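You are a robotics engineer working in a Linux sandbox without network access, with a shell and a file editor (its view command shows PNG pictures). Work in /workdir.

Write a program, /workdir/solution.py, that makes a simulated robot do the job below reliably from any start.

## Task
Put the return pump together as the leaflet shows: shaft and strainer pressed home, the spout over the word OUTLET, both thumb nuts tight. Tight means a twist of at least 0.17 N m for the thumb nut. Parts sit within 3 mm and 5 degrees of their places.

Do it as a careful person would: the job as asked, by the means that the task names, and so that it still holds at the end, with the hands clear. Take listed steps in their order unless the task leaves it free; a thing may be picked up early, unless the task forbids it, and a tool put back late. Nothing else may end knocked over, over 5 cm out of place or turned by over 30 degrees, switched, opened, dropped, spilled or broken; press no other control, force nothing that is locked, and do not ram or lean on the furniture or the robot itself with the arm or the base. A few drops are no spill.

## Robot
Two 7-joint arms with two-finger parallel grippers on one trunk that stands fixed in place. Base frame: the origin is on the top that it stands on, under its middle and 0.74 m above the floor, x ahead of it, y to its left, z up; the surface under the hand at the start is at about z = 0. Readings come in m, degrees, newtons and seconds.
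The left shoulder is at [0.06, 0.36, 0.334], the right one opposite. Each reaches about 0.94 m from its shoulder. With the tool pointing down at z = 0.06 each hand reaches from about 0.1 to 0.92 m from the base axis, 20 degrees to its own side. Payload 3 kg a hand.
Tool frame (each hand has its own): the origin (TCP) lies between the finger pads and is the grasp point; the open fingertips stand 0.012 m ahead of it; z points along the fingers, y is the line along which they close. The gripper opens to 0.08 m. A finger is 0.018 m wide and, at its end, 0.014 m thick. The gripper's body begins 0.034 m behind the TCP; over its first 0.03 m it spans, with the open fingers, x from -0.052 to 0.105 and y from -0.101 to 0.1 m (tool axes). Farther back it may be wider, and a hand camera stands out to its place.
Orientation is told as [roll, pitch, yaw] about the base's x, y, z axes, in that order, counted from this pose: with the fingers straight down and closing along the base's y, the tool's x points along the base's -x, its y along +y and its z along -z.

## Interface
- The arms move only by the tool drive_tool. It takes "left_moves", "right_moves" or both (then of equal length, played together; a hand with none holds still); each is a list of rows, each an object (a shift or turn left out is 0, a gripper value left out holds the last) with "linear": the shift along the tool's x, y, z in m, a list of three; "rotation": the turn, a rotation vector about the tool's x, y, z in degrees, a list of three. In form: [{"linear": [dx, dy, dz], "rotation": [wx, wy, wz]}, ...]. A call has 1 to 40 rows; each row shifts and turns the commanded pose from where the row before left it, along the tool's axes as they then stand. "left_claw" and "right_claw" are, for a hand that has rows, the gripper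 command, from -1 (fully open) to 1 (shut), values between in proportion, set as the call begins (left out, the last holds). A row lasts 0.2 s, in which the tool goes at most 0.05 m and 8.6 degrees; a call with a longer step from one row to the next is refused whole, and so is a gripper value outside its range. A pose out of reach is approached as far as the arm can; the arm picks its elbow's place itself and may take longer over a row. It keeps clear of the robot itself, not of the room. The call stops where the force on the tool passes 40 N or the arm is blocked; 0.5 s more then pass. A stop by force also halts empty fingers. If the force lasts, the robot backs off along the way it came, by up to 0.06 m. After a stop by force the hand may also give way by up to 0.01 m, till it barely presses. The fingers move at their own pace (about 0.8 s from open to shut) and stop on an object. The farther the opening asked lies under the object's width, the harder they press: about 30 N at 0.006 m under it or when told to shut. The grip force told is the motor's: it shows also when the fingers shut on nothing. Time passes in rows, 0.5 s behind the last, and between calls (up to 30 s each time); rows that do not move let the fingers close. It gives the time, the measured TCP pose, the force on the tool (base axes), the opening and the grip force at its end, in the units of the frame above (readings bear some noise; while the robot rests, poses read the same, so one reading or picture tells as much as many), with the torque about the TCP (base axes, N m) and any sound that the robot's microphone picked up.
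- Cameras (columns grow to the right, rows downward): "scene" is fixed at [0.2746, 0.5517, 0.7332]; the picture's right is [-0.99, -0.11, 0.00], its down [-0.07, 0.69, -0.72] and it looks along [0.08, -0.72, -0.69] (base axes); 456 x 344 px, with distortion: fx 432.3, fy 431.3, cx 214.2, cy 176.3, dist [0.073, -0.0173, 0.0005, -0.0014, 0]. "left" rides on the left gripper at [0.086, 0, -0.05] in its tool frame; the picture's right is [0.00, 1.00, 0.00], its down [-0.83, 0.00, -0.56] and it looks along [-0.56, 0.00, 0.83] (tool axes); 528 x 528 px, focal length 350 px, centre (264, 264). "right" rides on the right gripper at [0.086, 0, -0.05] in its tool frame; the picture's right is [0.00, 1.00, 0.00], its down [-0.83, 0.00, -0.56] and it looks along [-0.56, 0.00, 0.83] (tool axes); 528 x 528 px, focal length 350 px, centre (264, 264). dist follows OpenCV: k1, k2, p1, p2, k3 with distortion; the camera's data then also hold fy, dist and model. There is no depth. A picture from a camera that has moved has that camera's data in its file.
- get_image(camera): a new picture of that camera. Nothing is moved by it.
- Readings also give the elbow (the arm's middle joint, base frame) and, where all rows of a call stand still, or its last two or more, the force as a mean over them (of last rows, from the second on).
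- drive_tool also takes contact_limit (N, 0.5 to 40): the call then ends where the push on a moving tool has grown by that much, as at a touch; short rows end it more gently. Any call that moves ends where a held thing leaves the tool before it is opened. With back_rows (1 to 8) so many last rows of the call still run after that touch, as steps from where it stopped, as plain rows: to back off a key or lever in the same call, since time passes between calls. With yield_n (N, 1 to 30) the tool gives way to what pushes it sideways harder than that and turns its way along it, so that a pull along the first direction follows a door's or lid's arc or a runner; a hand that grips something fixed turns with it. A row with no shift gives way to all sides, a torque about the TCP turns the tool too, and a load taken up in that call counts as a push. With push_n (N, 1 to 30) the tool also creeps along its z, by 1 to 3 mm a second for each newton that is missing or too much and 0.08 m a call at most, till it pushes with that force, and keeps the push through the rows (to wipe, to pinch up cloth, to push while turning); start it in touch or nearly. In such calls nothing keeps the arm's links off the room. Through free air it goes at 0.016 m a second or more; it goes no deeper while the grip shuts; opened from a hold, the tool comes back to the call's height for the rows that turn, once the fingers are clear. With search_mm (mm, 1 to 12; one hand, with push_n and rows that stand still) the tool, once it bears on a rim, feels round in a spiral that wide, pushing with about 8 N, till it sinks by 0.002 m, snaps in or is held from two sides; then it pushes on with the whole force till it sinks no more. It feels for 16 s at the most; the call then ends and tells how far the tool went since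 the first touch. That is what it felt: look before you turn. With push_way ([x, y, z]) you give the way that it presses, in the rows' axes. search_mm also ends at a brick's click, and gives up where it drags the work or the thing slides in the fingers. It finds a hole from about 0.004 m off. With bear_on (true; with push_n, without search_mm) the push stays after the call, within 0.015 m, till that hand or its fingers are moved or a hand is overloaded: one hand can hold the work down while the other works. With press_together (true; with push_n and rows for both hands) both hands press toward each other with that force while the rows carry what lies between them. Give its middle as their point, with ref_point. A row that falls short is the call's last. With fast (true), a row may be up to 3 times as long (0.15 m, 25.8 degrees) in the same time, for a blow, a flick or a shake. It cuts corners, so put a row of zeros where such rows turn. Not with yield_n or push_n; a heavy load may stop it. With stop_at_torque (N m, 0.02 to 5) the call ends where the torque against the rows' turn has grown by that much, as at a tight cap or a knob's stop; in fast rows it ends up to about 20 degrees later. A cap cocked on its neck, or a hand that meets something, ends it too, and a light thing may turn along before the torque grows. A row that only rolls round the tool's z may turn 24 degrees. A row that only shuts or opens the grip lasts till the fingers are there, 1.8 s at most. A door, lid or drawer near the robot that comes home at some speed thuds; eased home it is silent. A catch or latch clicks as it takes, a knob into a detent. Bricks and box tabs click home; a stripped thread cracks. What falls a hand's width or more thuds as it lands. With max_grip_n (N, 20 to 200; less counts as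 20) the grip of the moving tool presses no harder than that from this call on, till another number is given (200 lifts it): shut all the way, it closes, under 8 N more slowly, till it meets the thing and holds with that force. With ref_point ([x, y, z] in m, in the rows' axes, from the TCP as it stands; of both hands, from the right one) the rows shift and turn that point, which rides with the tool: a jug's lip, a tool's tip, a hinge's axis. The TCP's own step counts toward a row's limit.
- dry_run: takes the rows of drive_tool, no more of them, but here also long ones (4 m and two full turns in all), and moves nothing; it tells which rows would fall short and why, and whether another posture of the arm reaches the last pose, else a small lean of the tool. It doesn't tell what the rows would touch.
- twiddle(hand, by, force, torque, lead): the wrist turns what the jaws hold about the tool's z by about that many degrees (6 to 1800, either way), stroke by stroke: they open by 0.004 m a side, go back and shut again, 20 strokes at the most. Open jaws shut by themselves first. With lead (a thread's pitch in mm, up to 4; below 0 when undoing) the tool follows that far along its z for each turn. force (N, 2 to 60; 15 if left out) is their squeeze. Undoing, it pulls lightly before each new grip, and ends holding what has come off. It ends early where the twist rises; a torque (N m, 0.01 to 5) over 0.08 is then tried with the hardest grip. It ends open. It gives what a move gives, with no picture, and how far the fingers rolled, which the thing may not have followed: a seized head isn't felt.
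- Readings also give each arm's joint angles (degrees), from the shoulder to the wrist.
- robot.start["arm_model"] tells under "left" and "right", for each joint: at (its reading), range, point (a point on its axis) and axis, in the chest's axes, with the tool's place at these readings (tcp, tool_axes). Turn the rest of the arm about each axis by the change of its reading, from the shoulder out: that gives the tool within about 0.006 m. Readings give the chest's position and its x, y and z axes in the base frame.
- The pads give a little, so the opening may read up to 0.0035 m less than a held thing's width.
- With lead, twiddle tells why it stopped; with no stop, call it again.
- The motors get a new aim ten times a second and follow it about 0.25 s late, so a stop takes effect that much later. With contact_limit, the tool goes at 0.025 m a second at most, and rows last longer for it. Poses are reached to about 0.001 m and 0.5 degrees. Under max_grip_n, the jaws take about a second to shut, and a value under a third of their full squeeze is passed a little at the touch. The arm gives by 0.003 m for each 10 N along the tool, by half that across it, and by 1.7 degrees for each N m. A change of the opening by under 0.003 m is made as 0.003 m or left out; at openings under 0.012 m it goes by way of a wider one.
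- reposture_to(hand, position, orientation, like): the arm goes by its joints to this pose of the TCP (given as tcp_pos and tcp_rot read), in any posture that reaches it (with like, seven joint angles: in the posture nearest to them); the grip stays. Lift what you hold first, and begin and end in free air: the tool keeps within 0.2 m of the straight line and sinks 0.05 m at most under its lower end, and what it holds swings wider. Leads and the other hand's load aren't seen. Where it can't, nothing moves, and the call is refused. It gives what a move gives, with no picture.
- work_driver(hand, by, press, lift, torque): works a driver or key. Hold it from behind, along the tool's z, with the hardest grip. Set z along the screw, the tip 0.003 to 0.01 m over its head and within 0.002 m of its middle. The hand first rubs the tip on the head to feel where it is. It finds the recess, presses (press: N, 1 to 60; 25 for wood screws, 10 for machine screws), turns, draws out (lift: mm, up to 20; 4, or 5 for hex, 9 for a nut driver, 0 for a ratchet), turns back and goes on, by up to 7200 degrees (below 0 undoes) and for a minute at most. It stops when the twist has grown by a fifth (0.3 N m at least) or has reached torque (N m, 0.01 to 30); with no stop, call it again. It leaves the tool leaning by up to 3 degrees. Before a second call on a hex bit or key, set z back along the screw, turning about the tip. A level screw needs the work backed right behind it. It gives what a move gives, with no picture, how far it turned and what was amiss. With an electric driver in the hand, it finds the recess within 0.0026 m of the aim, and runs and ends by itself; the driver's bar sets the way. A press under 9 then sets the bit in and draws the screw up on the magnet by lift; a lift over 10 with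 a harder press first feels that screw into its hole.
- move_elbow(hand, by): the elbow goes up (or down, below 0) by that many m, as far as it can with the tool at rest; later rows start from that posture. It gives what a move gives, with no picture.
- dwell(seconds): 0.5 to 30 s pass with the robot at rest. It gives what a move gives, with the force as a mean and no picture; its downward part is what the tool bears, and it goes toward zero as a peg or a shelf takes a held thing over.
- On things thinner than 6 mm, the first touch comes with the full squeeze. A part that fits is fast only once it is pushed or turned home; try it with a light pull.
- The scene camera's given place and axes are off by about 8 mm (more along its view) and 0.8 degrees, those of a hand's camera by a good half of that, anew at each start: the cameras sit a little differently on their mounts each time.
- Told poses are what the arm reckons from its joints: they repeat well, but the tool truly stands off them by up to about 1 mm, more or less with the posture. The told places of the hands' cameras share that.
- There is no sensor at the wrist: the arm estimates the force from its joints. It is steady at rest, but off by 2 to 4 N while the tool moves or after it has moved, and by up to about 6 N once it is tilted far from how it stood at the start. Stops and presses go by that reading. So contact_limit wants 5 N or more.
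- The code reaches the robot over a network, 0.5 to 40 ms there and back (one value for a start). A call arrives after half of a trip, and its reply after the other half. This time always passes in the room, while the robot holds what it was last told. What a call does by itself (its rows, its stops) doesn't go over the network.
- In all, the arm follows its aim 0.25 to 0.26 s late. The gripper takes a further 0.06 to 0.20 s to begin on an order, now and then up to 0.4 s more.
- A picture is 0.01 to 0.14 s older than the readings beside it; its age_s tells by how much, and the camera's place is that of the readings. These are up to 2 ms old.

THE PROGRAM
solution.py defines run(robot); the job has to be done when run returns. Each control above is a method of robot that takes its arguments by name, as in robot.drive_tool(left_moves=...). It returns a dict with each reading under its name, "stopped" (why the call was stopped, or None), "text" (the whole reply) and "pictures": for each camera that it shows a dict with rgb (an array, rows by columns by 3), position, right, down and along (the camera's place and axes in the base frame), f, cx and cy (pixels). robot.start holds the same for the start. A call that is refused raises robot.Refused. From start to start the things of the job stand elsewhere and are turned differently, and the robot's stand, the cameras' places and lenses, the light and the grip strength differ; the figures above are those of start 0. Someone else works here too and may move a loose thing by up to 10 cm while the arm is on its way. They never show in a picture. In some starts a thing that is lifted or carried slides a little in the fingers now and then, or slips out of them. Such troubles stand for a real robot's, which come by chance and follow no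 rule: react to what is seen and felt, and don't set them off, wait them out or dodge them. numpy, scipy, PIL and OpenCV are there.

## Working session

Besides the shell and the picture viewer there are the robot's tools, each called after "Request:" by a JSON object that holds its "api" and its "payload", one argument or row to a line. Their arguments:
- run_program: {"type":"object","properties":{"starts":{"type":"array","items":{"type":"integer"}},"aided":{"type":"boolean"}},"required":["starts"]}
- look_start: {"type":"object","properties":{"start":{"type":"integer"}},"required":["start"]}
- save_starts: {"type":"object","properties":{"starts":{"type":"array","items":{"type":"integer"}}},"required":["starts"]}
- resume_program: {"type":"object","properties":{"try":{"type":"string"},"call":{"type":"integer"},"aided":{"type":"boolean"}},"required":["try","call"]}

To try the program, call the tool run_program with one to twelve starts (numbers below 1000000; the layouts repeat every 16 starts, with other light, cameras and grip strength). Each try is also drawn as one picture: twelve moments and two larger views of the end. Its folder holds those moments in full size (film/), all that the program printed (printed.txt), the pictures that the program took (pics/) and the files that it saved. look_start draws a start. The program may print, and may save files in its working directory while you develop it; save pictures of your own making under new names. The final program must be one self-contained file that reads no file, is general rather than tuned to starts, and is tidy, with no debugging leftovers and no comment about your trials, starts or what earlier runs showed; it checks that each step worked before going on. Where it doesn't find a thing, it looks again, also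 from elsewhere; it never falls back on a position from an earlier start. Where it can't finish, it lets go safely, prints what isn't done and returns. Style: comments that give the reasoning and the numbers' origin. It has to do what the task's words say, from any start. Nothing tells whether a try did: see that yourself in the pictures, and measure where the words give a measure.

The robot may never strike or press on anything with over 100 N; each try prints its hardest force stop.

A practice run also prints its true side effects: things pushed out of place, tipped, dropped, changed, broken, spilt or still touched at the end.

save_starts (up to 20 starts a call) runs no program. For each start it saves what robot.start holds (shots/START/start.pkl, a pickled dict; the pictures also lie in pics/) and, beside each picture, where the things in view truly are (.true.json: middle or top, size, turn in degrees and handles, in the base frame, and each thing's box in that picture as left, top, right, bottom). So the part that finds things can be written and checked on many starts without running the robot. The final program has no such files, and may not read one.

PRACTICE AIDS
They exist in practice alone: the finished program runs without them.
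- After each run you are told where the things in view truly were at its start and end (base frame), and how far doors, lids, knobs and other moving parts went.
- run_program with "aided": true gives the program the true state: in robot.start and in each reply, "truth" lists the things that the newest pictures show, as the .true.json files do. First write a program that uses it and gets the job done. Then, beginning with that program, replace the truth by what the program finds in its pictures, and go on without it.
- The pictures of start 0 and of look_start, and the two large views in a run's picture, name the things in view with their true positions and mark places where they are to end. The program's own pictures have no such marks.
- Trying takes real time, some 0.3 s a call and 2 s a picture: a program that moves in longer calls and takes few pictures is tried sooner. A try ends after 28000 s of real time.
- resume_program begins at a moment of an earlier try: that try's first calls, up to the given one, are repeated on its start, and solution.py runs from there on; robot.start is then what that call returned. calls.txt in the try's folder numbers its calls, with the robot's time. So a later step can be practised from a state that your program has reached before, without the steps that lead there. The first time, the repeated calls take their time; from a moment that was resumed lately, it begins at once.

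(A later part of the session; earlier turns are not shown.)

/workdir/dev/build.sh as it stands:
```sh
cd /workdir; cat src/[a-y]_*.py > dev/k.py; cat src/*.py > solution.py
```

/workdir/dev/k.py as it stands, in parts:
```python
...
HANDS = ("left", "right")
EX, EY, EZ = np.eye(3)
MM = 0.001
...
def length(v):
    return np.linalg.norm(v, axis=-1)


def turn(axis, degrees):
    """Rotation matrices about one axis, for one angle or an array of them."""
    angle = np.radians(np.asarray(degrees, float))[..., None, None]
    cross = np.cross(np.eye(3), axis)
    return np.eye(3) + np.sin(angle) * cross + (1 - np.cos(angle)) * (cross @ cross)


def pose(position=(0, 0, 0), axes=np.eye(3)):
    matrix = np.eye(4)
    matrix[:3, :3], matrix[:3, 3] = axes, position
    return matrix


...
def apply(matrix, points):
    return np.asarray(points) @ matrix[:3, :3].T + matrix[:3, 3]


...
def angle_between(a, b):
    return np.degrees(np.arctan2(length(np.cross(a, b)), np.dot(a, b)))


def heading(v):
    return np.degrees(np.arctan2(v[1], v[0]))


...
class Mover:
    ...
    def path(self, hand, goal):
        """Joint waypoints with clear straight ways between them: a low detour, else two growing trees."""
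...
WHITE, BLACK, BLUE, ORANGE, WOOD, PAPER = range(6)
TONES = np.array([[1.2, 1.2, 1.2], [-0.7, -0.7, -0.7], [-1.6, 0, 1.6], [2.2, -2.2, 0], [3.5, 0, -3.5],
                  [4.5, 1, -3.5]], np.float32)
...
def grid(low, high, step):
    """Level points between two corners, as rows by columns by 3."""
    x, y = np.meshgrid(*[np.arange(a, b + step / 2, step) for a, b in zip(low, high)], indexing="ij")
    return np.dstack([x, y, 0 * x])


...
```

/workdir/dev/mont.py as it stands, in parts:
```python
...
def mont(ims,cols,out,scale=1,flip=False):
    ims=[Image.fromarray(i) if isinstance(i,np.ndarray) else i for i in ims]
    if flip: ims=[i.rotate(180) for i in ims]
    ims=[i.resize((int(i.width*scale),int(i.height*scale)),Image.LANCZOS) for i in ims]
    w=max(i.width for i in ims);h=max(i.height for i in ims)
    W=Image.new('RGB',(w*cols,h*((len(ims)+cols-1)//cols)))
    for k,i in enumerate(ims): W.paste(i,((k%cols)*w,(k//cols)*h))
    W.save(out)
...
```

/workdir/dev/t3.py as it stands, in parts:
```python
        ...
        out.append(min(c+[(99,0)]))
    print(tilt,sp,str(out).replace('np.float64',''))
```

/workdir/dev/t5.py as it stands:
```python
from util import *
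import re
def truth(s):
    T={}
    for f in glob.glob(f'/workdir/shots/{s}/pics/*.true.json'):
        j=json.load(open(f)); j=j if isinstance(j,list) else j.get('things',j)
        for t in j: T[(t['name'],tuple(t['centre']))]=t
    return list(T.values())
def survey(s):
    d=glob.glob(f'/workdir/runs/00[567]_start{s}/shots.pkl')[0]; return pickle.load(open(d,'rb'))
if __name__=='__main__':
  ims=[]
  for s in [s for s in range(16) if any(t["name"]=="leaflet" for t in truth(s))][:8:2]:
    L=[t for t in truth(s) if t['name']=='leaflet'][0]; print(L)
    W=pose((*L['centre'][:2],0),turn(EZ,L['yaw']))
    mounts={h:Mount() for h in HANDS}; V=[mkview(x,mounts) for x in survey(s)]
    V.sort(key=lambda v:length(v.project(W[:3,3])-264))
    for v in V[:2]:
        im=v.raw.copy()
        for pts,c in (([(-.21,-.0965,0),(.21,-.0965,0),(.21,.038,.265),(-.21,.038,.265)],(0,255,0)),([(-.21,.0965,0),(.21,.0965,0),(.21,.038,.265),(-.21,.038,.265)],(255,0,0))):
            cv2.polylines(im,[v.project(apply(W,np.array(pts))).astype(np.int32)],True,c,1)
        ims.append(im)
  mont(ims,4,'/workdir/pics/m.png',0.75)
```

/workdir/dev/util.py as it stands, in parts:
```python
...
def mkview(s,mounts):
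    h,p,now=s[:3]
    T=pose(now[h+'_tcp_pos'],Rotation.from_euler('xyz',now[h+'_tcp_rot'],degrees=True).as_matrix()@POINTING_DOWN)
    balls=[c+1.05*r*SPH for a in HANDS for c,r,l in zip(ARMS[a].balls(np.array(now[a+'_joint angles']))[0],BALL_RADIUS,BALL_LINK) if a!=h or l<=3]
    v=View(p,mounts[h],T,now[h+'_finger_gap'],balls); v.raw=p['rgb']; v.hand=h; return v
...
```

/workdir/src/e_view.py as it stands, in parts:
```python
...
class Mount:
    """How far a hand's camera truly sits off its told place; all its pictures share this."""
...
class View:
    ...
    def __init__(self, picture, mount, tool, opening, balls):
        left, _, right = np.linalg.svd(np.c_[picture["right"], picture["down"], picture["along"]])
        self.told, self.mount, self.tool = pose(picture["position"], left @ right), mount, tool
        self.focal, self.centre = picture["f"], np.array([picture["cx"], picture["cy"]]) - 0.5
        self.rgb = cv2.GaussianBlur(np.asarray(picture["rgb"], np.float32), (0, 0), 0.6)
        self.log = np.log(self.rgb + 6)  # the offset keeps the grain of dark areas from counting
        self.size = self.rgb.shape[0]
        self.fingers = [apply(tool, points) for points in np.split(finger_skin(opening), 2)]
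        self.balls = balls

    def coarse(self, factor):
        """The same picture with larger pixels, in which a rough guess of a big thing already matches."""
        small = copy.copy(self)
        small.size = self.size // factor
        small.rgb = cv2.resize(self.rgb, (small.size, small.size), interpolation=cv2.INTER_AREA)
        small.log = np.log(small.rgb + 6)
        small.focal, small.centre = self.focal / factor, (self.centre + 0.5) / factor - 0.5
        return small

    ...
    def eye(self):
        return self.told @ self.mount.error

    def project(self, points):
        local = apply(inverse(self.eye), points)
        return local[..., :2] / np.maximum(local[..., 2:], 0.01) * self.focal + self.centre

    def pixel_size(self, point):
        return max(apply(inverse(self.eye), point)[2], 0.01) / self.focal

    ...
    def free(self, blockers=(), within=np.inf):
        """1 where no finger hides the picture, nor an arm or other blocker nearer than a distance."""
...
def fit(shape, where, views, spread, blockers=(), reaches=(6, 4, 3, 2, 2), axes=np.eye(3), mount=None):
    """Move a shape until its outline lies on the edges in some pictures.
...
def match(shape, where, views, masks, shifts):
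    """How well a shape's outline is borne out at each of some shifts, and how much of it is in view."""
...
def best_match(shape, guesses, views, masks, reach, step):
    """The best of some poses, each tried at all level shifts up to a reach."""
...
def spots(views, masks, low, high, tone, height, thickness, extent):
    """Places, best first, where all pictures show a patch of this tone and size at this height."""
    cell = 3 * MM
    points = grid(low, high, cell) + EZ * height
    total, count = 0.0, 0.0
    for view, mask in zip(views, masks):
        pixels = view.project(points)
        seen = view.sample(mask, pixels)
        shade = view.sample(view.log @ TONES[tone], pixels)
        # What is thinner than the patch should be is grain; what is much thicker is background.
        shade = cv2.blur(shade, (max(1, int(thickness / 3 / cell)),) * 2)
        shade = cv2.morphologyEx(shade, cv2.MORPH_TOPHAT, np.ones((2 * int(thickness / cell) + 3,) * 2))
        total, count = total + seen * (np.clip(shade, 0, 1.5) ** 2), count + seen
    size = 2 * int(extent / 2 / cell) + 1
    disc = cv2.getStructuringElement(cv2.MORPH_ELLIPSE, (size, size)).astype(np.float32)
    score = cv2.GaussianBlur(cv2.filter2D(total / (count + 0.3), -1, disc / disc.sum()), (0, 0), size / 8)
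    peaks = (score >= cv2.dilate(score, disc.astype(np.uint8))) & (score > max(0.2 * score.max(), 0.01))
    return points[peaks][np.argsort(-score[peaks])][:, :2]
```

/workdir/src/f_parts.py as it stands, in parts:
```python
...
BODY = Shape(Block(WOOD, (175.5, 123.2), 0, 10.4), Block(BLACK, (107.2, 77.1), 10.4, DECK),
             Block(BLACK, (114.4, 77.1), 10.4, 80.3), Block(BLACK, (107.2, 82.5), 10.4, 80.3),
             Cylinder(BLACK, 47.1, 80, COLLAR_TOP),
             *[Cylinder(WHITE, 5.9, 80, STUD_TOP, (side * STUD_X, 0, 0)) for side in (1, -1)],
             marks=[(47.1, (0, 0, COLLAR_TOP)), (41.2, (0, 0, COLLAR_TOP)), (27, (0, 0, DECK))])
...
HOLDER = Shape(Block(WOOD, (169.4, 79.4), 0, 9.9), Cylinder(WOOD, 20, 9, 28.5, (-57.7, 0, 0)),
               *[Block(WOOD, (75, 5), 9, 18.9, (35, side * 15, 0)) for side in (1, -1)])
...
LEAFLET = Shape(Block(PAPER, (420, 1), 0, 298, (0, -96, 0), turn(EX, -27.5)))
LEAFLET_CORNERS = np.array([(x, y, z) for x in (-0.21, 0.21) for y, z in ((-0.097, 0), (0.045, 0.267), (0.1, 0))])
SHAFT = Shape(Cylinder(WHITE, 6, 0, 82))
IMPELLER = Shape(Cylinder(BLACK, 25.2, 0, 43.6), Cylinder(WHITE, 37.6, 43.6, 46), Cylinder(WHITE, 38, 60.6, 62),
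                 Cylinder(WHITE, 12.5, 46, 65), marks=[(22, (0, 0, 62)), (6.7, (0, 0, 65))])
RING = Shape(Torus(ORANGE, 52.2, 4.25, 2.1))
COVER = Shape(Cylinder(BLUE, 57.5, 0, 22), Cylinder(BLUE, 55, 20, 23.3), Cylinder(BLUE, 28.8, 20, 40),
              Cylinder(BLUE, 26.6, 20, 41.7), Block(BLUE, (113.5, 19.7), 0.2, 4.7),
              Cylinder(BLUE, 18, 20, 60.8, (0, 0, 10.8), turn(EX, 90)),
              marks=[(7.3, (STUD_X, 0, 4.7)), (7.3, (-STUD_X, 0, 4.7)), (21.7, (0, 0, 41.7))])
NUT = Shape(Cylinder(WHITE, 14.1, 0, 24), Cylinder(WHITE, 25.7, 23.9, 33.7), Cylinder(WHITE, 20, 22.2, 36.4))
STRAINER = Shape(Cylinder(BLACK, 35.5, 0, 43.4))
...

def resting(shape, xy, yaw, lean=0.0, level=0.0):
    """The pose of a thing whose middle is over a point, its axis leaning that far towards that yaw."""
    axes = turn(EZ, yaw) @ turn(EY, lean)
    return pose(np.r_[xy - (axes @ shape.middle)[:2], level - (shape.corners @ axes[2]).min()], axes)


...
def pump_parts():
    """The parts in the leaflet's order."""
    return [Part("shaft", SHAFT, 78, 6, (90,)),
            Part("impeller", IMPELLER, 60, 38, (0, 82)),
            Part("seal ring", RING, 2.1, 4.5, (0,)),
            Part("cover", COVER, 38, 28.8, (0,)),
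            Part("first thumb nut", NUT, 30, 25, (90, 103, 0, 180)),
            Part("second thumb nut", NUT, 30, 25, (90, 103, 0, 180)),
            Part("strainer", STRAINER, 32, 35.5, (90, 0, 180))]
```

```bash
cd /workdir; python - <<'EOF'
p='src/f_parts.py'; s=open(p).read()
s=s[:s.index('def resting(')]+'''class Thing:
    """Something to be found on the bench.

    patch: the tone that gives it away, where on its axis that is, and how thick and long it looks (mm).
    rests: the ways it can rest, each as its axis's angle from the vertical and the level under it (mm).
    """

    def __init__(self, name, shape, patch, rests=((0, 0),), is_round=False):
        self.name, self.shape, self.rests, self.is_round = name, shape, rests, is_round
        self.tone, (self.patch_at, self.thickness, self.extent) = patch[0], np.array(patch[1:]) * MM
        self.where = None

    @property
    def middle(self):
        return apply(self.where, self.shape.middle)

    @property
    def corners(self):
        return apply(self.where, self.shape.corners)

    def resting(self, xy, yaw, lean=0, level=0):
        """Its pose with the patch over a point and its axis leaning towards a yaw."""
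        axes = turn(EZ, yaw) @ turn(EY, lean)
        return pose(np.r_[xy - axes[:2, 2] * self.patch_at, level * MM - (self.shape.corners @ axes[2]).min()], axes)


class Part(Thing):
    """A part of the pump. The fingers take it this far up its axis, where it is this wide (mm)."""

    def __init__(self, name, shape, patch, rests, grip_at, width):
        super().__init__(name, shape, patch, rests, is_round=shape is not COVER)
        self.grip_at, self.width = grip_at * MM, width * MM
        self.fitted = False


def pump_parts():
    """The parts in the leaflet's order. A nut lies level on its head's rim, or sags onto its shank."""
    nut = NUT, (WHITE, 24, 26, 30), ((90, 0), (77, 0), (180, 0), (0, 0)), 30, 25
    return [Part("shaft", SHAFT, (WHITE, 41, 6, 82), ((90, 0), (90, 10)), 78, 6),
            Part("impeller", IMPELLER, (WHITE, 58, 38, 38), ((0, 0), (82, 0)), 60, 38),
            Part("seal ring", RING, (ORANGE, 2, 5, 57), ((0, 19), (0, 0)), 2.1, 4.5),
            Part("cover", COVER, (BLUE, 20, 58, 58), ((0, 0),), 38, 28.8),
            Part("first thumb nut", *nut), Part("second thumb nut", *nut),
            Part("strainer", STRAINER, (BLACK, 21.7, 36, 40), ((90, 0), (0, 0)), 32, 35.5)]


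def level_axes(where):
    """Upright axes whose x points the way that a pose leans."""
    return turn(EZ, heading(where[:3, 2] if abs(where[2, 2]) < 0.9 else where[:3, 0]))


def clearest(views, masks, point, count):
    """The nearest of the views that show a point, and their masks."""
    shown = [(view, mask) for view, mask in zip(views, masks) if view.sample(mask, view.project(point[None])) > 0]
    shown.sort(key=lambda pair: length(pair[0].eye[:3, 3] - point))
    return [view for view, _ in shown[:count]], [mask for _, mask in shown[:count]]


def settle(thing, where, views, blockers, slack=5 * MM):
    """Fit a thing at rest from a good guess; gives its pose and how plainly it shows there, up to 1."""
    lying = abs(where[2, 2]) < 0.9
    spread = [slack, slack, 1 * MM, 0, 3 * lying, 8 if lying or not thing.is_round else 0]
    pixels = slack / max(view.pixel_size(where[:3, 3]) for view in views)
    where, support = fit(thing.shape, where, views, spread, blockers, (np.clip(pixels, 4, 12), 4, 3, 2),
                         level_axes(where))
    masks = [view.free(blockers, length(where[:3, 3] - view.eye[:3, 3])) for view in views]
    contrast, shown = match(thing.shape, where, views, masks, np.zeros((1, 3)))
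    return where, np.sqrt(max(contrast[0], 0) * support * min(1, shown[0] / 0.6))


def search(thing, views, low, high, blockers, taken=()):
    """The poses within a rectangle at which a thing shows in some views, the plainest first."""
    masks = [view.free(blockers) for view in views]
    found, places = [], {}
    for lean, level in thing.rests:
        sample = thing.resting(np.zeros(2), 0, lean, level)
        height = round(apply(sample, EZ * thing.patch_at)[2], 2)
        if height not in places:
            places[height] = spots(views, masks, low, high, thing.tone, height, thing.thickness, thing.extent)
        for xy in [xy for xy in places[height] if all(length(xy - place[:2]) > 0.018 for place in taken)][:4]:
            point = np.r_[xy, height]
            near, _ = clearest(views, masks, point, 3)
            if not near:
                continue
            # Guesses are tried on pixels so large that the thing only just shows.
            pixel = max(1.4 * MM, min(thing.thickness / 4, thing.extent / 22))
            small = [view.coarse(int(np.clip(pixel / view.pixel_size(point) + 0.3, 1, 8))) for view in near]
            radius = length(apply(sample, thing.shape.corners)[:, :2]).max()
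            turns = 1 if thing.is_round and lean % 180 == 0 else int(2 * np.pi * radius / (4 * pixel))
            guesses = [thing.resting(xy, yaw, lean, level) for yaw in np.arange(turns) * 360 / turns]
            small_masks = [view.free(blockers, length(point - view.eye[:3, 3])) for view in small]
            where = best_match(thing.shape, guesses, small, small_masks, thing.extent / 4, 1.2 * pixel)
            found.append(settle(thing, where, near, blockers, 3 * pixel))
    return sorted(found, key=lambda pair: -pair[1])


'''
open(p,'w').write(s)
p='src/e_view.py'; s=open(p).read()
s=s.replace("""        small.size = self.size // factor
        small.rgb = cv2.resize(self.rgb, (small.size, small.size), interpolation=cv2.INTER_AREA)
""","""        small.size = self.size // factor
        whole = self.rgb[:small.size * factor, :small.size * factor]
        small.rgb = cv2.resize(whole, (small.size, small.size), interpolation=cv2.INTER_AREA)
""")
open(p,'w').write(s)
EOF
sh dev/build.sh; cd dev; cat > t7.py <<'EOF'
from t5 import *
import os
TR=[np.array(list(itertools.product(*zip(a,b)))) for a,b in (((-0.065,-0.052,0),(0.045,0.052,0.08)),((-0.135,-0.035,0.07),(0.075,0.035,0.115)),((-0.14,-0.022,0.1),(0.01,0.022,0.5)))]
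for s in eval(sys.argv[1]):
    t=time.time(); TT=truth(s)
    mounts={h:Mount() for h in HANDS}; V=[mkview(x,mounts) for x in survey(s)]
    f=f'/tmp/c{s}.pkl'
    if not os.path.exists(f):
        C=[v.coarse(4) for v in V]; M=[v.free() for v in C]
        W=best_match(LEAFLET,[pose((0.58,0,0),turn(EZ,y)) for y in range(-135,-44,5)],C,M,(0.16,0.4),0.012)
        W,sup=fit(LEAFLET,W,C,[0.02,0.02,0.001,0,0,5],reaches=(4,3,2))
        bl=TR+[apply(W,LEAFLET_CORNERS)]
        r=search(Thing('body',BODY,(BLACK,70,80,90)),V,(0.1,-0.6),(0.6,0.6),bl); B=r[0][0]; print('body',[round(x[1],2) for x in r])
        for h in HANDS:
            Bh,sb=fit(BODY,B,[v for v in V if v.hand==h],[0.005,0.005,0.001,0,0,2],bl,reaches=(9,7,5,4,3,2,2),mount=mounts[h])
        pickle.dump((W,Bh,{h:mounts[h].error for h in HANDS}),open(f,'wb'))
    W,B,E=pickle.load(open(f,'rb'))
    for h in HANDS: mounts[h].error=E[h]; mounts[h].known=True
    bl=TR+[apply(W,LEAFLET_CORNERS),apply(B,BODY.corners)]
    P=pump_parts(); print('START',s)
    for th in [Thing('holder',HOLDER,(WOOD,10,80,100))]+P[1:5]+P[6:]:
        t=time.time(); r=search(th,V,(-0.05,-0.75),(0.7,0.75),bl)
        print('  ',th.name,round(time.time()-t,1),[(round(sc,2),*(apply(w,th.shape.middle)[:2]*1000).round().astype(int).tolist(),round(angle_between(w[:3,2],EZ)),round(heading(level_axes(w)[:,0]))) for w,sc in r[:6 if 'nut' in th.name else 3]],[(x['centre'][:2],x['yaw']) for x in TT if th.name.split()[-1] in x['name']])
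EOF
python t7.py 'range(0,8)' > /tmp/a.txt & python t7.py 'range(8,16)' > /tmp/b.txt; wait; cat /tmp/a.txt /tmp/b.txt | sed 's/np.float64//g; s/np.float32//g; s/[()]//g; s/first thumb //' | cut -c1-250 | head -70
```

```text
body [0.51, 0.08, 0.04, 0.04]
START 0
   holder 0.4 [0.91, 135, 110, 0, 106] []
   impeller 1.5 [0.94, 296, 44, 0, 0, 0.27, 587, 649, 82, 180, 0.24, 140, 168, 82, -68] [[0.296, 0.044], -42.0]
   seal ring 0.3 [0.94, 145, 77, 0, 0, 0.49, 138, 75, 0, 0, 0.14, 117, -182, 0, 0] [[0.145, 0.077], -74.0]
   cover 0.5 [0.94, 142, -193, 0, 61] [[0.142, -0.193], 61.0]
   nut 1.6 [0.5, 149, 78, 90, 114, 0.5, 149, 80, 77, 113, 0.44, 145, -190, 90, -86, 0.37, 150, 81, 0, 0, 0.37, 147, 86, 180, 180, 0.35, 144, -187, 77, 116] [[0.285, -0.353], 62.0, [0.237, -0.427], 158.0]
   strainer 0.6 [0.99, 448, -345, 90, 137, 0.46, 445, -341, 0, 0, 0.37, 133, -175, 90, -164] [[0.447, -0.345], 138.0]
body [0.43, 0.07, 0.04, 0.02]
START 1
   holder 1.0 [0.96, 130, 198, 0, 74, 0.33, 136, -700, 0, 0, 0.26, 491, -657, 0, -2] []
   impeller 1.7 [0.92, 460, 158, 0, 0, 0.32, 561, 703, 82, -163, 0.29, 143, 257, 0, 0] [[0.459, 0.158], 159.0]
   seal ring 0.3 [0.91, 121, 165, 0, 0, 0.49, 113, 167, 0, 0, 0.13, 385, -179, 0, 0] [[0.12, 0.164], -106.0]
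   cover 0.5 [0.97, 392, -162, 0, 116] [[0.392, -0.161], 116.0]
   nut 1.5 [0.56, 125, 162, 77, 81, 0.55, 126, 162, 90, 88, 0.44, 131, 171, 0, 0, 0.41, 122, 269, 77, -88, 0.41, 123, 268, 90, -92, 0.36, 125, 174, 180, -180] [[0.248, -0.341], 43.0, [0.398, -0.494], -46.0]
   strainer 0.4 [0.98, 225, -225, 91, 157, 0.58, 158, -677, 0, 0, 0.54, 137, -676, 90, 0] [[0.224, -0.225], 157.0]
body [0.38, 0.07, 0.06, 0.04]
START 2
   holder 1.1 [0.88, 364, 401, 0, 71, 0.42, 536, -459, 0, 0, 0.29, 94, -456, 0, 0] [[0.365, 0.401], -109.0]
   impeller 1.4 [0.85, 206, 318, 0, 0, 0.4, 74, -24, 82, -84, 0.31, 359, 453, 0, 0] [[0.207, 0.318], 159.0]
   seal ring 0.3 [0.96, 353, 369, 0, 0, 0.32, 358, 377, 0, 0, 0.14, 195, -258, 0, 0] [[0.353, 0.368], -109.0]
   cover 0.5 [0.9, 215, -240, 0, 131] []
   nut 1.6 [0.55, 356, 371, 77, 50, 0.49, 354, 372, 90, 38, 0.47, 317, 339, 0, 0, 0.41, 358, 365, 180, -180, 0.36, 348, 367, 0, 0, 0.35, 376, 419, 77, 65] [[0.24, -0.003], 83.0, [0.084, -0.039], 64.0]
   strainer 0.5 [0.99, 373, -22, 90, 35, 0.53, 369, -25, 0, 0, 0.31, 485, -475, 0, 0] [[0.373, -0.022], 35.0]
body [0.52, 0.19, 0.06, 0.04]
START 3
   holder 1.1 [0.97, 168, 502, 0, 64, 0.42, 532, -459, 0, 1, 0.37, 83, -461, 0, 0] []
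   impeller 1.8 [0.94, 293, 348, 0, 0, 0.27, 186, 521, 82, 16, 0.2, 142, 543, 82, -1] [[0.294, 0.348], -131.0]
   seal ring 0.3 [0.97, 152, 471, 0, 0, 0.38, 145, 475, 0, 0, 0.12, 289, -6, 0, 0] [[0.153, 0.472], -116.0]
   cover 1.3 [0.92, 293, -34, 0, 11, 0.02, 394, 148, 0, 59, 0.02, 375, 165, 0, -20] [[0.294, -0.034], 11.0]
   nut 1.1 [0.44, 161, 478, 0, 0, 0.36, -52, -496, 0, 0, 0.33, -48, -495, 77, 11, 0.33, -37, -496, 90, 168, 0.32, 154, 542, 77, 51, 0.3, 207, 537, 77, -13] [[0.369, -0.19], 103.0, [0.27, -0.142], 19.0]
   strainer 0.5 [1.0, 190, -250, 90, 74, 0.41, 191, -245, 0, 0, 0.32, 487, -474, 0, 0] [[0.191, -0.249], 74.0]
body [0.47, 0.09, 0.08, 0.04]
START 4
   holder 0.4 [0.93, 124, 169, 0, 97] []
   impeller 1.3 [0.23, 653, 561, 82, -148, 0.21, 141, 212, 82, -77, 0.19, 538, 640, 0, 0] [[0.221, 0.069], -158.0]
   seal ring 0.2 [0.89, 128, 134, 0, 0, 0.43, 120, 136, 0, 0] [[0.128, 0.135], -83.0]
   cover 0.4 [0.89, 144, -94, 0, 12] [[0.144, -0.094], 12.0]
   nut 1.2 [0.59, 132, 138, 90, 104, 0.52, 132, 137, 77, -94, 0.43, 134, 143, 180, -180, 0.38, 135, 137, 0, 0, 0.37, 608, 534, 90, 116, 0.33, 615, 549, 77, -139] [[0.203, -0.211], 101.0, [0.216, -0.279], 35.0]
   strainer 0.5 [0.93, 350, -423, 90, 14, 0.44, 346, -423, 0, 0, 0.36, 148, -68, 90, 2] [[0.35, -0.424], 14.0]
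body [0.44, 0.1, 0.06, 0.04]
START 5
   holder 0.4 [0.72, 215, 356, 0, -86] []
   impeller 1.7 [0.36, 546, 727, 82, -157, 0.27, 195, 365, 82, 96, 0.25, 509, 713, 0, 0] [[0.353, 0.256], 103.0]
   seal ring 0.2 [0.9, 217, 321, 0, 0, 0.43, 214, 330, 0, 0] [[0.215, 0.32], -85.0]
   cover 0.4 [0.97, 439, -24, 0, -79] [[0.437, -0.024], -79.0]
   nut 1.5 [0.48, 223, 325, 0, 0, 0.48, 222, 330, 180, 180, 0.47, 216, 323, 77, 77, 0.45, 221, 325, 90, 101, 0.41, 528, 728, 90, 2, 0.38, 526, 729, 77, 11] [[0.168, 0.04], 136.0, [0.36, -0.229], 160.0]
   strainer 0.5 [0.98, 283, -267, 90, 120, 0.47, 284, -269, 0, 0, 0.4, 422, -629, 0, 0] [[0.281, -0.266], 120.0]
body [0.44, 0.12, 0.1, 0.06]
START 6
   holder 0.9 [0.82, 108, 543, 0, -74, 0.53, 145, -790, 0, -90, 0.25, 540, -450, 0, 0] [[0.099, 0.543], -74.0]
   impeller 1.4 [0.58, 343, 344, 0, 0, 0.5, 238, -756, 0, 0, 0.42, 228, -752, 82, 65] [[0.341, 0.344], 67.0]
   seal ring 0.2 [0.87, 117, 508, 0, 0, 0.48, 110, 512, 0, 0, 0.11, 195, -73, 0, 0] [[0.109, 0.509], -74.0]
   cover 0.5 [0.67, 217, -58, 0, 116] [[0.215, -0.058], 116.0]
   nut 1.5 [0.47, 98, 471, 77, -55, 0.46, 94, 478, 90, -52, 0.42, 250, -754, 0, 0, 0.42, 322, -725, 0, 0, 0.4, 318, -753, 90, -51, 0.35, 324, -761, 77, 154] [[0.368, 0.276], 126.0, [0.339, 0.104], -36.0]
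   strainer 0.5 [0.84, 111, -52, 91, -4, 0.5, 115, -53, 0, 0, 0.48, 203, -754, 0, 0] [[0.109, -0.053], 175.0]
body [0.24, 0.24, 0.09, 0.06]
START 7
   holder 0.6 [0.88, 381, 348, 0, 76, 0.51, 600, -601, 0, 0, 0.18, 133, -558, 0, 0] [[0.382, 0.349], -104.0]
   impeller 1.7 [0.91, 279, 237, 0, 0, 0.28, 264, -5, 82, -134, 0.28, 485, 726, 0, 0] [[0.28, 0.238], 44.0]
   seal ring 0.2 [0.95, 372, 314, 0, 0, 0.48, 375, 322, 0, 0] [[0.373, 0.315], -104.0]
   cover 0.8 [0.85, 189, -34, 0, -95, 0.07, 337, 250, 0, 152] [[0.19, -0.033], -95.0]
   nut 1.8 [0.49, 336, 292, 77, -91, 0.48, 339, 301, 90, -87, 0.46, 337, 286, 180, -180, 0.39, 251, -29, 0, 0, 0.39, 358, 378, 77, 66, 0.36, 249, -33, 90, 86] [[0.25, -0.134], 48.0, [0.162, 0.083], 65.0]
   strainer 0.5 [0.98, 279, -51, 90, 159, 0.43, 273, -49, 0, 0, 0.37, 129, -574, 90, 0] [[0.28, -0.051], -111.0]
body [0.32, 0.16, 0.11, 0.03]
START 8
   holder 0.8 [0.86, 176, 235, 0, 105, 0.3, 73, -699, 0, 0, 0.25, 492, -656, 0, 177] []
   impeller 1.8 [0.78, 72, 195, 0, 0, 0.28, 137, -204, 82, -29, 0.27, 564, 706, 82, -162] [[0.072, 0.196], -87.0]
   seal ring 0.2 [0.93, 185, 201, 0, 0, 0.46, 180, 204, 0, 0] [[0.184, 0.201], -75.0]
   cover 0.5 [0.97, 342, -437, 0, -163, 0.07, 551, -743, 0, 170] [[0.342, -0.436], -163.0]
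```

```bash
cd /workdir; python - <<'EOF'
p='src/e_view.py'; s=open(p).read()
old=s[s.index("        shade = view.sample(view.log @ TONES[tone], pixels)"):s.index("    size = 2 * int(extent / 2 / cell) + 1")]
new='''        if (seen > 0).sum() < 100:
            continue
        # Colours count relative to the bench, which fills most of any picture; white and black have no hue.
        colour = view.sample(view.log, pixels)
        colour = cv2.blur(colour - np.median(colour[seen > 0], 0), (max(1, int(thickness / 4 / cell)),) * 2)
        shade = colour @ TONES[tone] - 4 * np.ptp(colour, axis=2) * (tone in (WHITE, BLACK)) - (tone == ORANGE)
        # What is much thicker than the patch is background.
        shade = cv2.morphologyEx(np.maximum(shade, 0), cv2.MORPH_TOPHAT, np.ones((2 * int(thickness / cell) + 3,) * 2))
        total, count = total + seen * np.minimum(shade, 1.5), count + seen
'''
s=s.replace(old,new).replace("total, count = 0.0, 0.0\n","total, count = np.zeros((2,) + points.shape[:2], np.float32)\n")
open(p,'w').write(s)
EOF
sh dev/build.sh; cd dev; python - <<'EOF'
s=open('t7.py').read()
s=s.replace("for th in [Thing('holder',HOLDER,(WOOD,10,80,100))]+P[1:5]+P[6:]:","for th in [Thing('holder',HOLDER,(WOOD,10,80,100)),P[3],P[1],P[6],P[4]]:")
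s=s.replace("        print('  ',th.name","        bl.append(apply(r[0][0],th.shape.corners)) if r else 0\n        print('  ',th.name").replace("r[:6 if 'nut' in th.name else 3]","r[:5 if 'nut' in th.name else 2]")
s=s.replace("(BLACK,70,80,90)),V,","(BLACK,70,80,90)),[v.coarse(3) for v in V],")
open('t7.py','w').write(s)
EOF
rm /tmp/c*.pkl; python t7.py 'range(0,8)' > /tmp/a.txt & python t7.py 'range(8,16)' > /tmp/b.txt; wait; cat /tmp/a.txt /tmp/b.txt | sed 's/np.float64//g; s/np.float32//g; s/[(),]//g; s/first thumb //' | cut -c1-200 | grep -v "holder\|cover"
```

```text
body [0.67 0.14 0.14 0.09]
START 0
   impeller 1.6 [0.94 296 44 0 0 0.25 275 -336 82 -93] [[0.296 0.044] -42.0]
   strainer 0.7 [0.99 448 -345 90 137 0.45 445 -341 0 0] [[0.447 -0.345] 138.0]
   nut 1.2 [0.76 285 -353 90 -118 0.72 285 -354 77 -118 0.45 281 -358 180 -180 0.42 242 -432 0 0 0.35 283 -359 0 0] [[0.285 -0.353] 62.0 [0.237 -0.427] 158.0]
body [0.62 0.12 0.07 0.03]
START 1
   impeller 1.7 [0.92 460 158 0 0 0.32 562 703 82 -163] [[0.459 0.158] 159.0]
   strainer 0.5 [0.98 225 -225 91 157 0.57 530 736 90 106] [[0.224 -0.225] 157.0]
   nut 1.3 [0.87 399 -494 90 133 0.76 399 -494 77 140 0.75 249 -342 90 -137 0.7 247 -344 77 -140 0.69 54 -446 90 3] [[0.248 -0.341] 43.0 [0.398 -0.494] -46.0]
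body [0.64 0.15 0.1 0.09]
START 2
   impeller 1.8 [0.84 206 318 0 0 0.24 -62 -479 82 -25] [[0.207 0.318] 159.0]
   strainer 0.6 [0.99 373 -22 90 35 0.54 369 -25 0 0] [[0.373 -0.022] 35.0]
   nut 1.5 [0.8 240 -3 90 -98 0.73 239 -4 77 -94 0.64 52 -443 90 1 0.6 62 -452 77 78 0.56 58 -446 0 0] [[0.24 -0.003] 83.0 [0.084 -0.039] 64.0]
body [0.81 0.33 0.1]
START 3
   impeller 1.8 [0.94 293 348 0 0 0.28 379 -182 82 -143] [[0.294 0.348] -131.0]
   strainer 0.6 [1.0 190 -250 90 74 0.4 191 -245 0 0] [[0.191 -0.249] 74.0]
   nut 1.5 [0.93 368 -191 90 -77 0.9 368 -192 77 -79 0.89 269 -142 89 -162 0.87 268 -143 77 -164 0.67 49 -447 90 1] [[0.369 -0.19] 103.0 [0.27 -0.142] 19.0]
body [0.65 0.18 0.15 0.11]
START 4
   impeller 1.5 [0.91 221 69 0 0 0.3 194 77 82 -34] [[0.221 0.069] -158.0]
   strainer 0.6 [0.95 350 -423 90 -166 0.45 345 -421 0 0] [[0.35 -0.424] 14.0]
   nut 1.5 [0.86 203 -212 89 -77 0.83 203 -213 77 -75 0.79 215 -280 77 -145 0.73 216 -279 90 -145 0.59 204 -220 180 -180] [[0.203 -0.211] 101.0 [0.216 -0.279] 35.0]
body [0.69 0.13 0.11 0.06]
START 5
   impeller 1.9 [0.84 355 257 0 0 0.3 547 731 82 -152] [[0.353 0.256] 103.0]
   strainer 0.5 [0.98 283 -267 90 -60 0.53 556 -624 90 180] [[0.281 -0.266] 120.0]
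   nut 1.5 [0.88 361 -230 90 -21 0.85 169 40 90 -42 0.78 169 40 78 -41 0.78 362 -230 77 -22 0.72 54 -444 77 1] [[0.168 0.04] 136.0 [0.36 -0.229] 160.0]
body [0.66 0.23 0.18]
START 6
   impeller 1.6 [0.67 347 343 0 0 0.52 238 -755 0 0] [[0.341 0.344] 67.0]
   strainer 0.7 [0.84 111 -52 89 176 0.51 111 -53 0 0] [[0.109 -0.053] 175.0]
   nut 1.6 [0.76 48 -274 90 -1 0.76 235 -727 77 42 0.76 50 -277 77 -3 0.68 249 -726 90 151 0.58 374 276 90 -54] [[0.368 0.276] 126.0 [0.339 0.104] -36.0]
body [0.5 0.2 0.15]
START 7
   impeller 2.2 [0.83 279 235 0 0 0.29 488 726 0 0] [[0.28 0.238] 44.0]
   strainer 0.6 [0.86 279 -52 90 -21 0.49 554 -574 90 0] [[0.28 -0.051] -111.0]
   nut 1.7 [0.73 50 -275 77 0 0.71 52 -275 90 -3 0.69 53 -446 77 1 0.67 52 -446 90 1 0.67 159 80 77 -116] [[0.25 -0.134] 48.0 [0.162 0.083] 65.0]
body [0.53 0.35 0.22 0.02]
START 8
   impeller 1.4 [0.78 72 195 0 0 0.29 561 705 82 -163] [[0.072 0.196] -87.0]
   strainer 0.6 [0.96 339 -129 91 175 0.54 562 -675 0 0] [[0.338 -0.129] -6.0]
   nut 1.5 [0.87 356 -188 90 -74 0.84 159 -216 90 -127 0.79 356 -189 77 -76 0.79 157 -218 77 -120 0.57 358 -196 180 -180] [[0.158 -0.215] 54.0 [0.355 -0.187] 105.0]
body [0.79 0.16 0.13 0.04]
START 9
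   impeller 1.4 [0.4 553 591 82 179 0.32 484 592 0 0] [[0.118 -0.134] 90.0]
   strainer 0.6 [0.99 369 -495 90 -168 0.48 365 -497 0 0] [[0.372 -0.494] 12.0]
   nut 1.6 [0.81 424 -126 90 90 0.72 424 -126 77 92 0.69 238 -373 90 177 0.67 236 -373 77 179 0.44 420 -121 0 0] [[0.423 -0.126] -90.0 [0.24 -0.372] -4.0]
body [0.64 0.21 0.2 0.18]
START 10
   impeller 1.9 [0.85 129 189 0 0 0.33 221 -353 82 59] []
   strainer 0.6 [0.97 237 -255 90 132 0.58 156 -678 0 0] [[0.237 -0.255] 132.0]
   nut 1.5 [0.84 235 -331 90 -40 0.78 256 -389 90 40 0.76 235 -331 78 -37 0.63 58 -448 0 0 0.62 52 -445 77 0] [[0.235 -0.33] 140.0 [0.256 -0.389] -138.0]
body [0.65 0.18 0.14 0.09]
START 11
   impeller 1.6 [0.93 469 -221 0 0 0.3 224 -93 83 127] [[0.468 -0.223] -6.0]
   strainer 0.6 [0.98 232 -518 90 -2 0.41 228 -510 0 0] [[0.23 -0.519] 178.0]
   nut 1.2 [0.77 265 -284 90 90 0.72 265 -283 77 90 0.55 265 -276 180 180 0.42 476 644 90 -2 0.41 267 -280 0 0] [[0.206 -0.078] -158.0 [0.265 -0.286] -90.0]
body [0.59 0.1 0.08 0.05]
START 12
   impeller 2.1 [0.82 121 224 0 0 0.32 79 233 82 9] [[0.121 0.223] 70.0]
   strainer 0.6 [0.97 125 -113 90 164 0.53 130 -116 0 0] [[0.125 -0.114] -16.0]
   nut 1.7 [0.84 279 -160 90 52 0.78 176 56 90 -15 0.77 49 -277 77 -2 0.74 48 -276 90 2 0.73 279 -159 77 53] [[0.176 0.056] 164.0 [0.279 -0.16] -127.0]
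body [0.74 0.26 0.14 0.09]
START 13
   impeller 1.8 [0.75 258 355 0 0 0.34 440 65 82 -178] [[0.258 0.355] 124.0]
   strainer 0.7 [0.92 375 -111 90 -147 0.47 370 -113 0 0] [[0.375 -0.112] 34.0]
   nut 1.4 [0.8 417 64 90 -77 0.75 417 63 77 -80 0.63 53 -444 90 1 0.61 53 -443 77 -1 0.52 59 -446 0 0] [[0.415 0.064] 104.0]
body [0.62 0.11 0.1 0.07]
START 14
   impeller 2.0 [0.92 215 -104 0 0 0.33 212 -147 82 100] [[0.215 -0.104] -82.0]
   strainer 0.6 [0.92 267 -349 90 59 0.46 270 -345 0 0] [[0.266 -0.349] -121.0]
   nut 1.5 [0.9 396 -51 90 137 0.8 396 -51 77 140 0.77 132 -233 90 98 0.71 131 -233 77 91 0.71 53 -444 77 0] [[0.397 -0.052] -42.0 [0.131 -0.234] -83.0]
body [0.54 0.19 0.17 0.07]
START 15
   impeller 1.6 [0.81 108 229 0 0 0.3 492 727 0 0] []
   strainer 0.6 [0.88 373 -389 90 16 0.4 556 -572 90 0] [[0.371 -0.389] 16.0]
   nut 1.6 [0.88 143 133 89 -115 0.87 142 133 78 -111 0.84 251 -91 89 -155 0.84 250 -91 78 -154 0.67 53 -446 90 1] [[0.25 -0.091] 24.0]
```

```bash
cd /workdir/dev; cat > t8.py <<'EOF'
from t5 import *
import k
TR=[np.array(list(itertools.product(*zip(a,b)))) for a,b in (((-0.065,-0.052,0),(0.045,0.052,0.08)),((-0.135,-0.035,0.07),(0.075,0.035,0.115)),((-0.14,-0.022,0.1),(0.01,0.022,0.5)))]
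ims=[]
for s in (0,9,7):
    mounts={h:Mount() for h in HANDS}; V=[mkview(x,mounts) for x in survey(s)]
    W,B,E=pickle.load(open(f'/tmp/c{s}.pkl','rb'))
    for h in HANDS: mounts[h].error=E[h]; mounts[h].known=True
    bl=TR+[apply(W,LEAFLET_CORNERS),apply(B,BODY.corners)]
    M=[v.free(bl) for v in V]
    G=grid((-0.05,-0.75),(0.7,0.75),0.003)+EZ*0.01
    tot=0;cnt=0
    for v,m in zip(V,M):
        px=v.project(G); se=v.sample(m,px); tot=tot+se[...,None]*v.sample(v.rgb,px); cnt=cnt+se
    im=(tot/np.maximum(cnt,0.01)[...,None]).clip(0,255).astype(np.uint8)
    P=spots(V,M,(-0.05,-0.75),(0.7,0.75),WHITE,0.06 if s==9 else 0.01,0.038 if s==9 else 0.026,0.038 if s==9 else 0.03)
    for i,p in enumerate(P[:12]): cv2.putText(im,str(i),(int((p[1]+0.75)/0.003)+5,int((p[0]+0.05)/0.003)),0,0.4,(255,0,0),1)
    ims+=[im,cv2.applyColorMap((cnt*40).clip(0,255).astype(np.uint8),cv2.COLORMAP_JET)[...,::-1].copy()]
mont(ims,2,'/workdir/pics/m.png',1.5)
EOF
python t8.py
```

```text
(no output)
```

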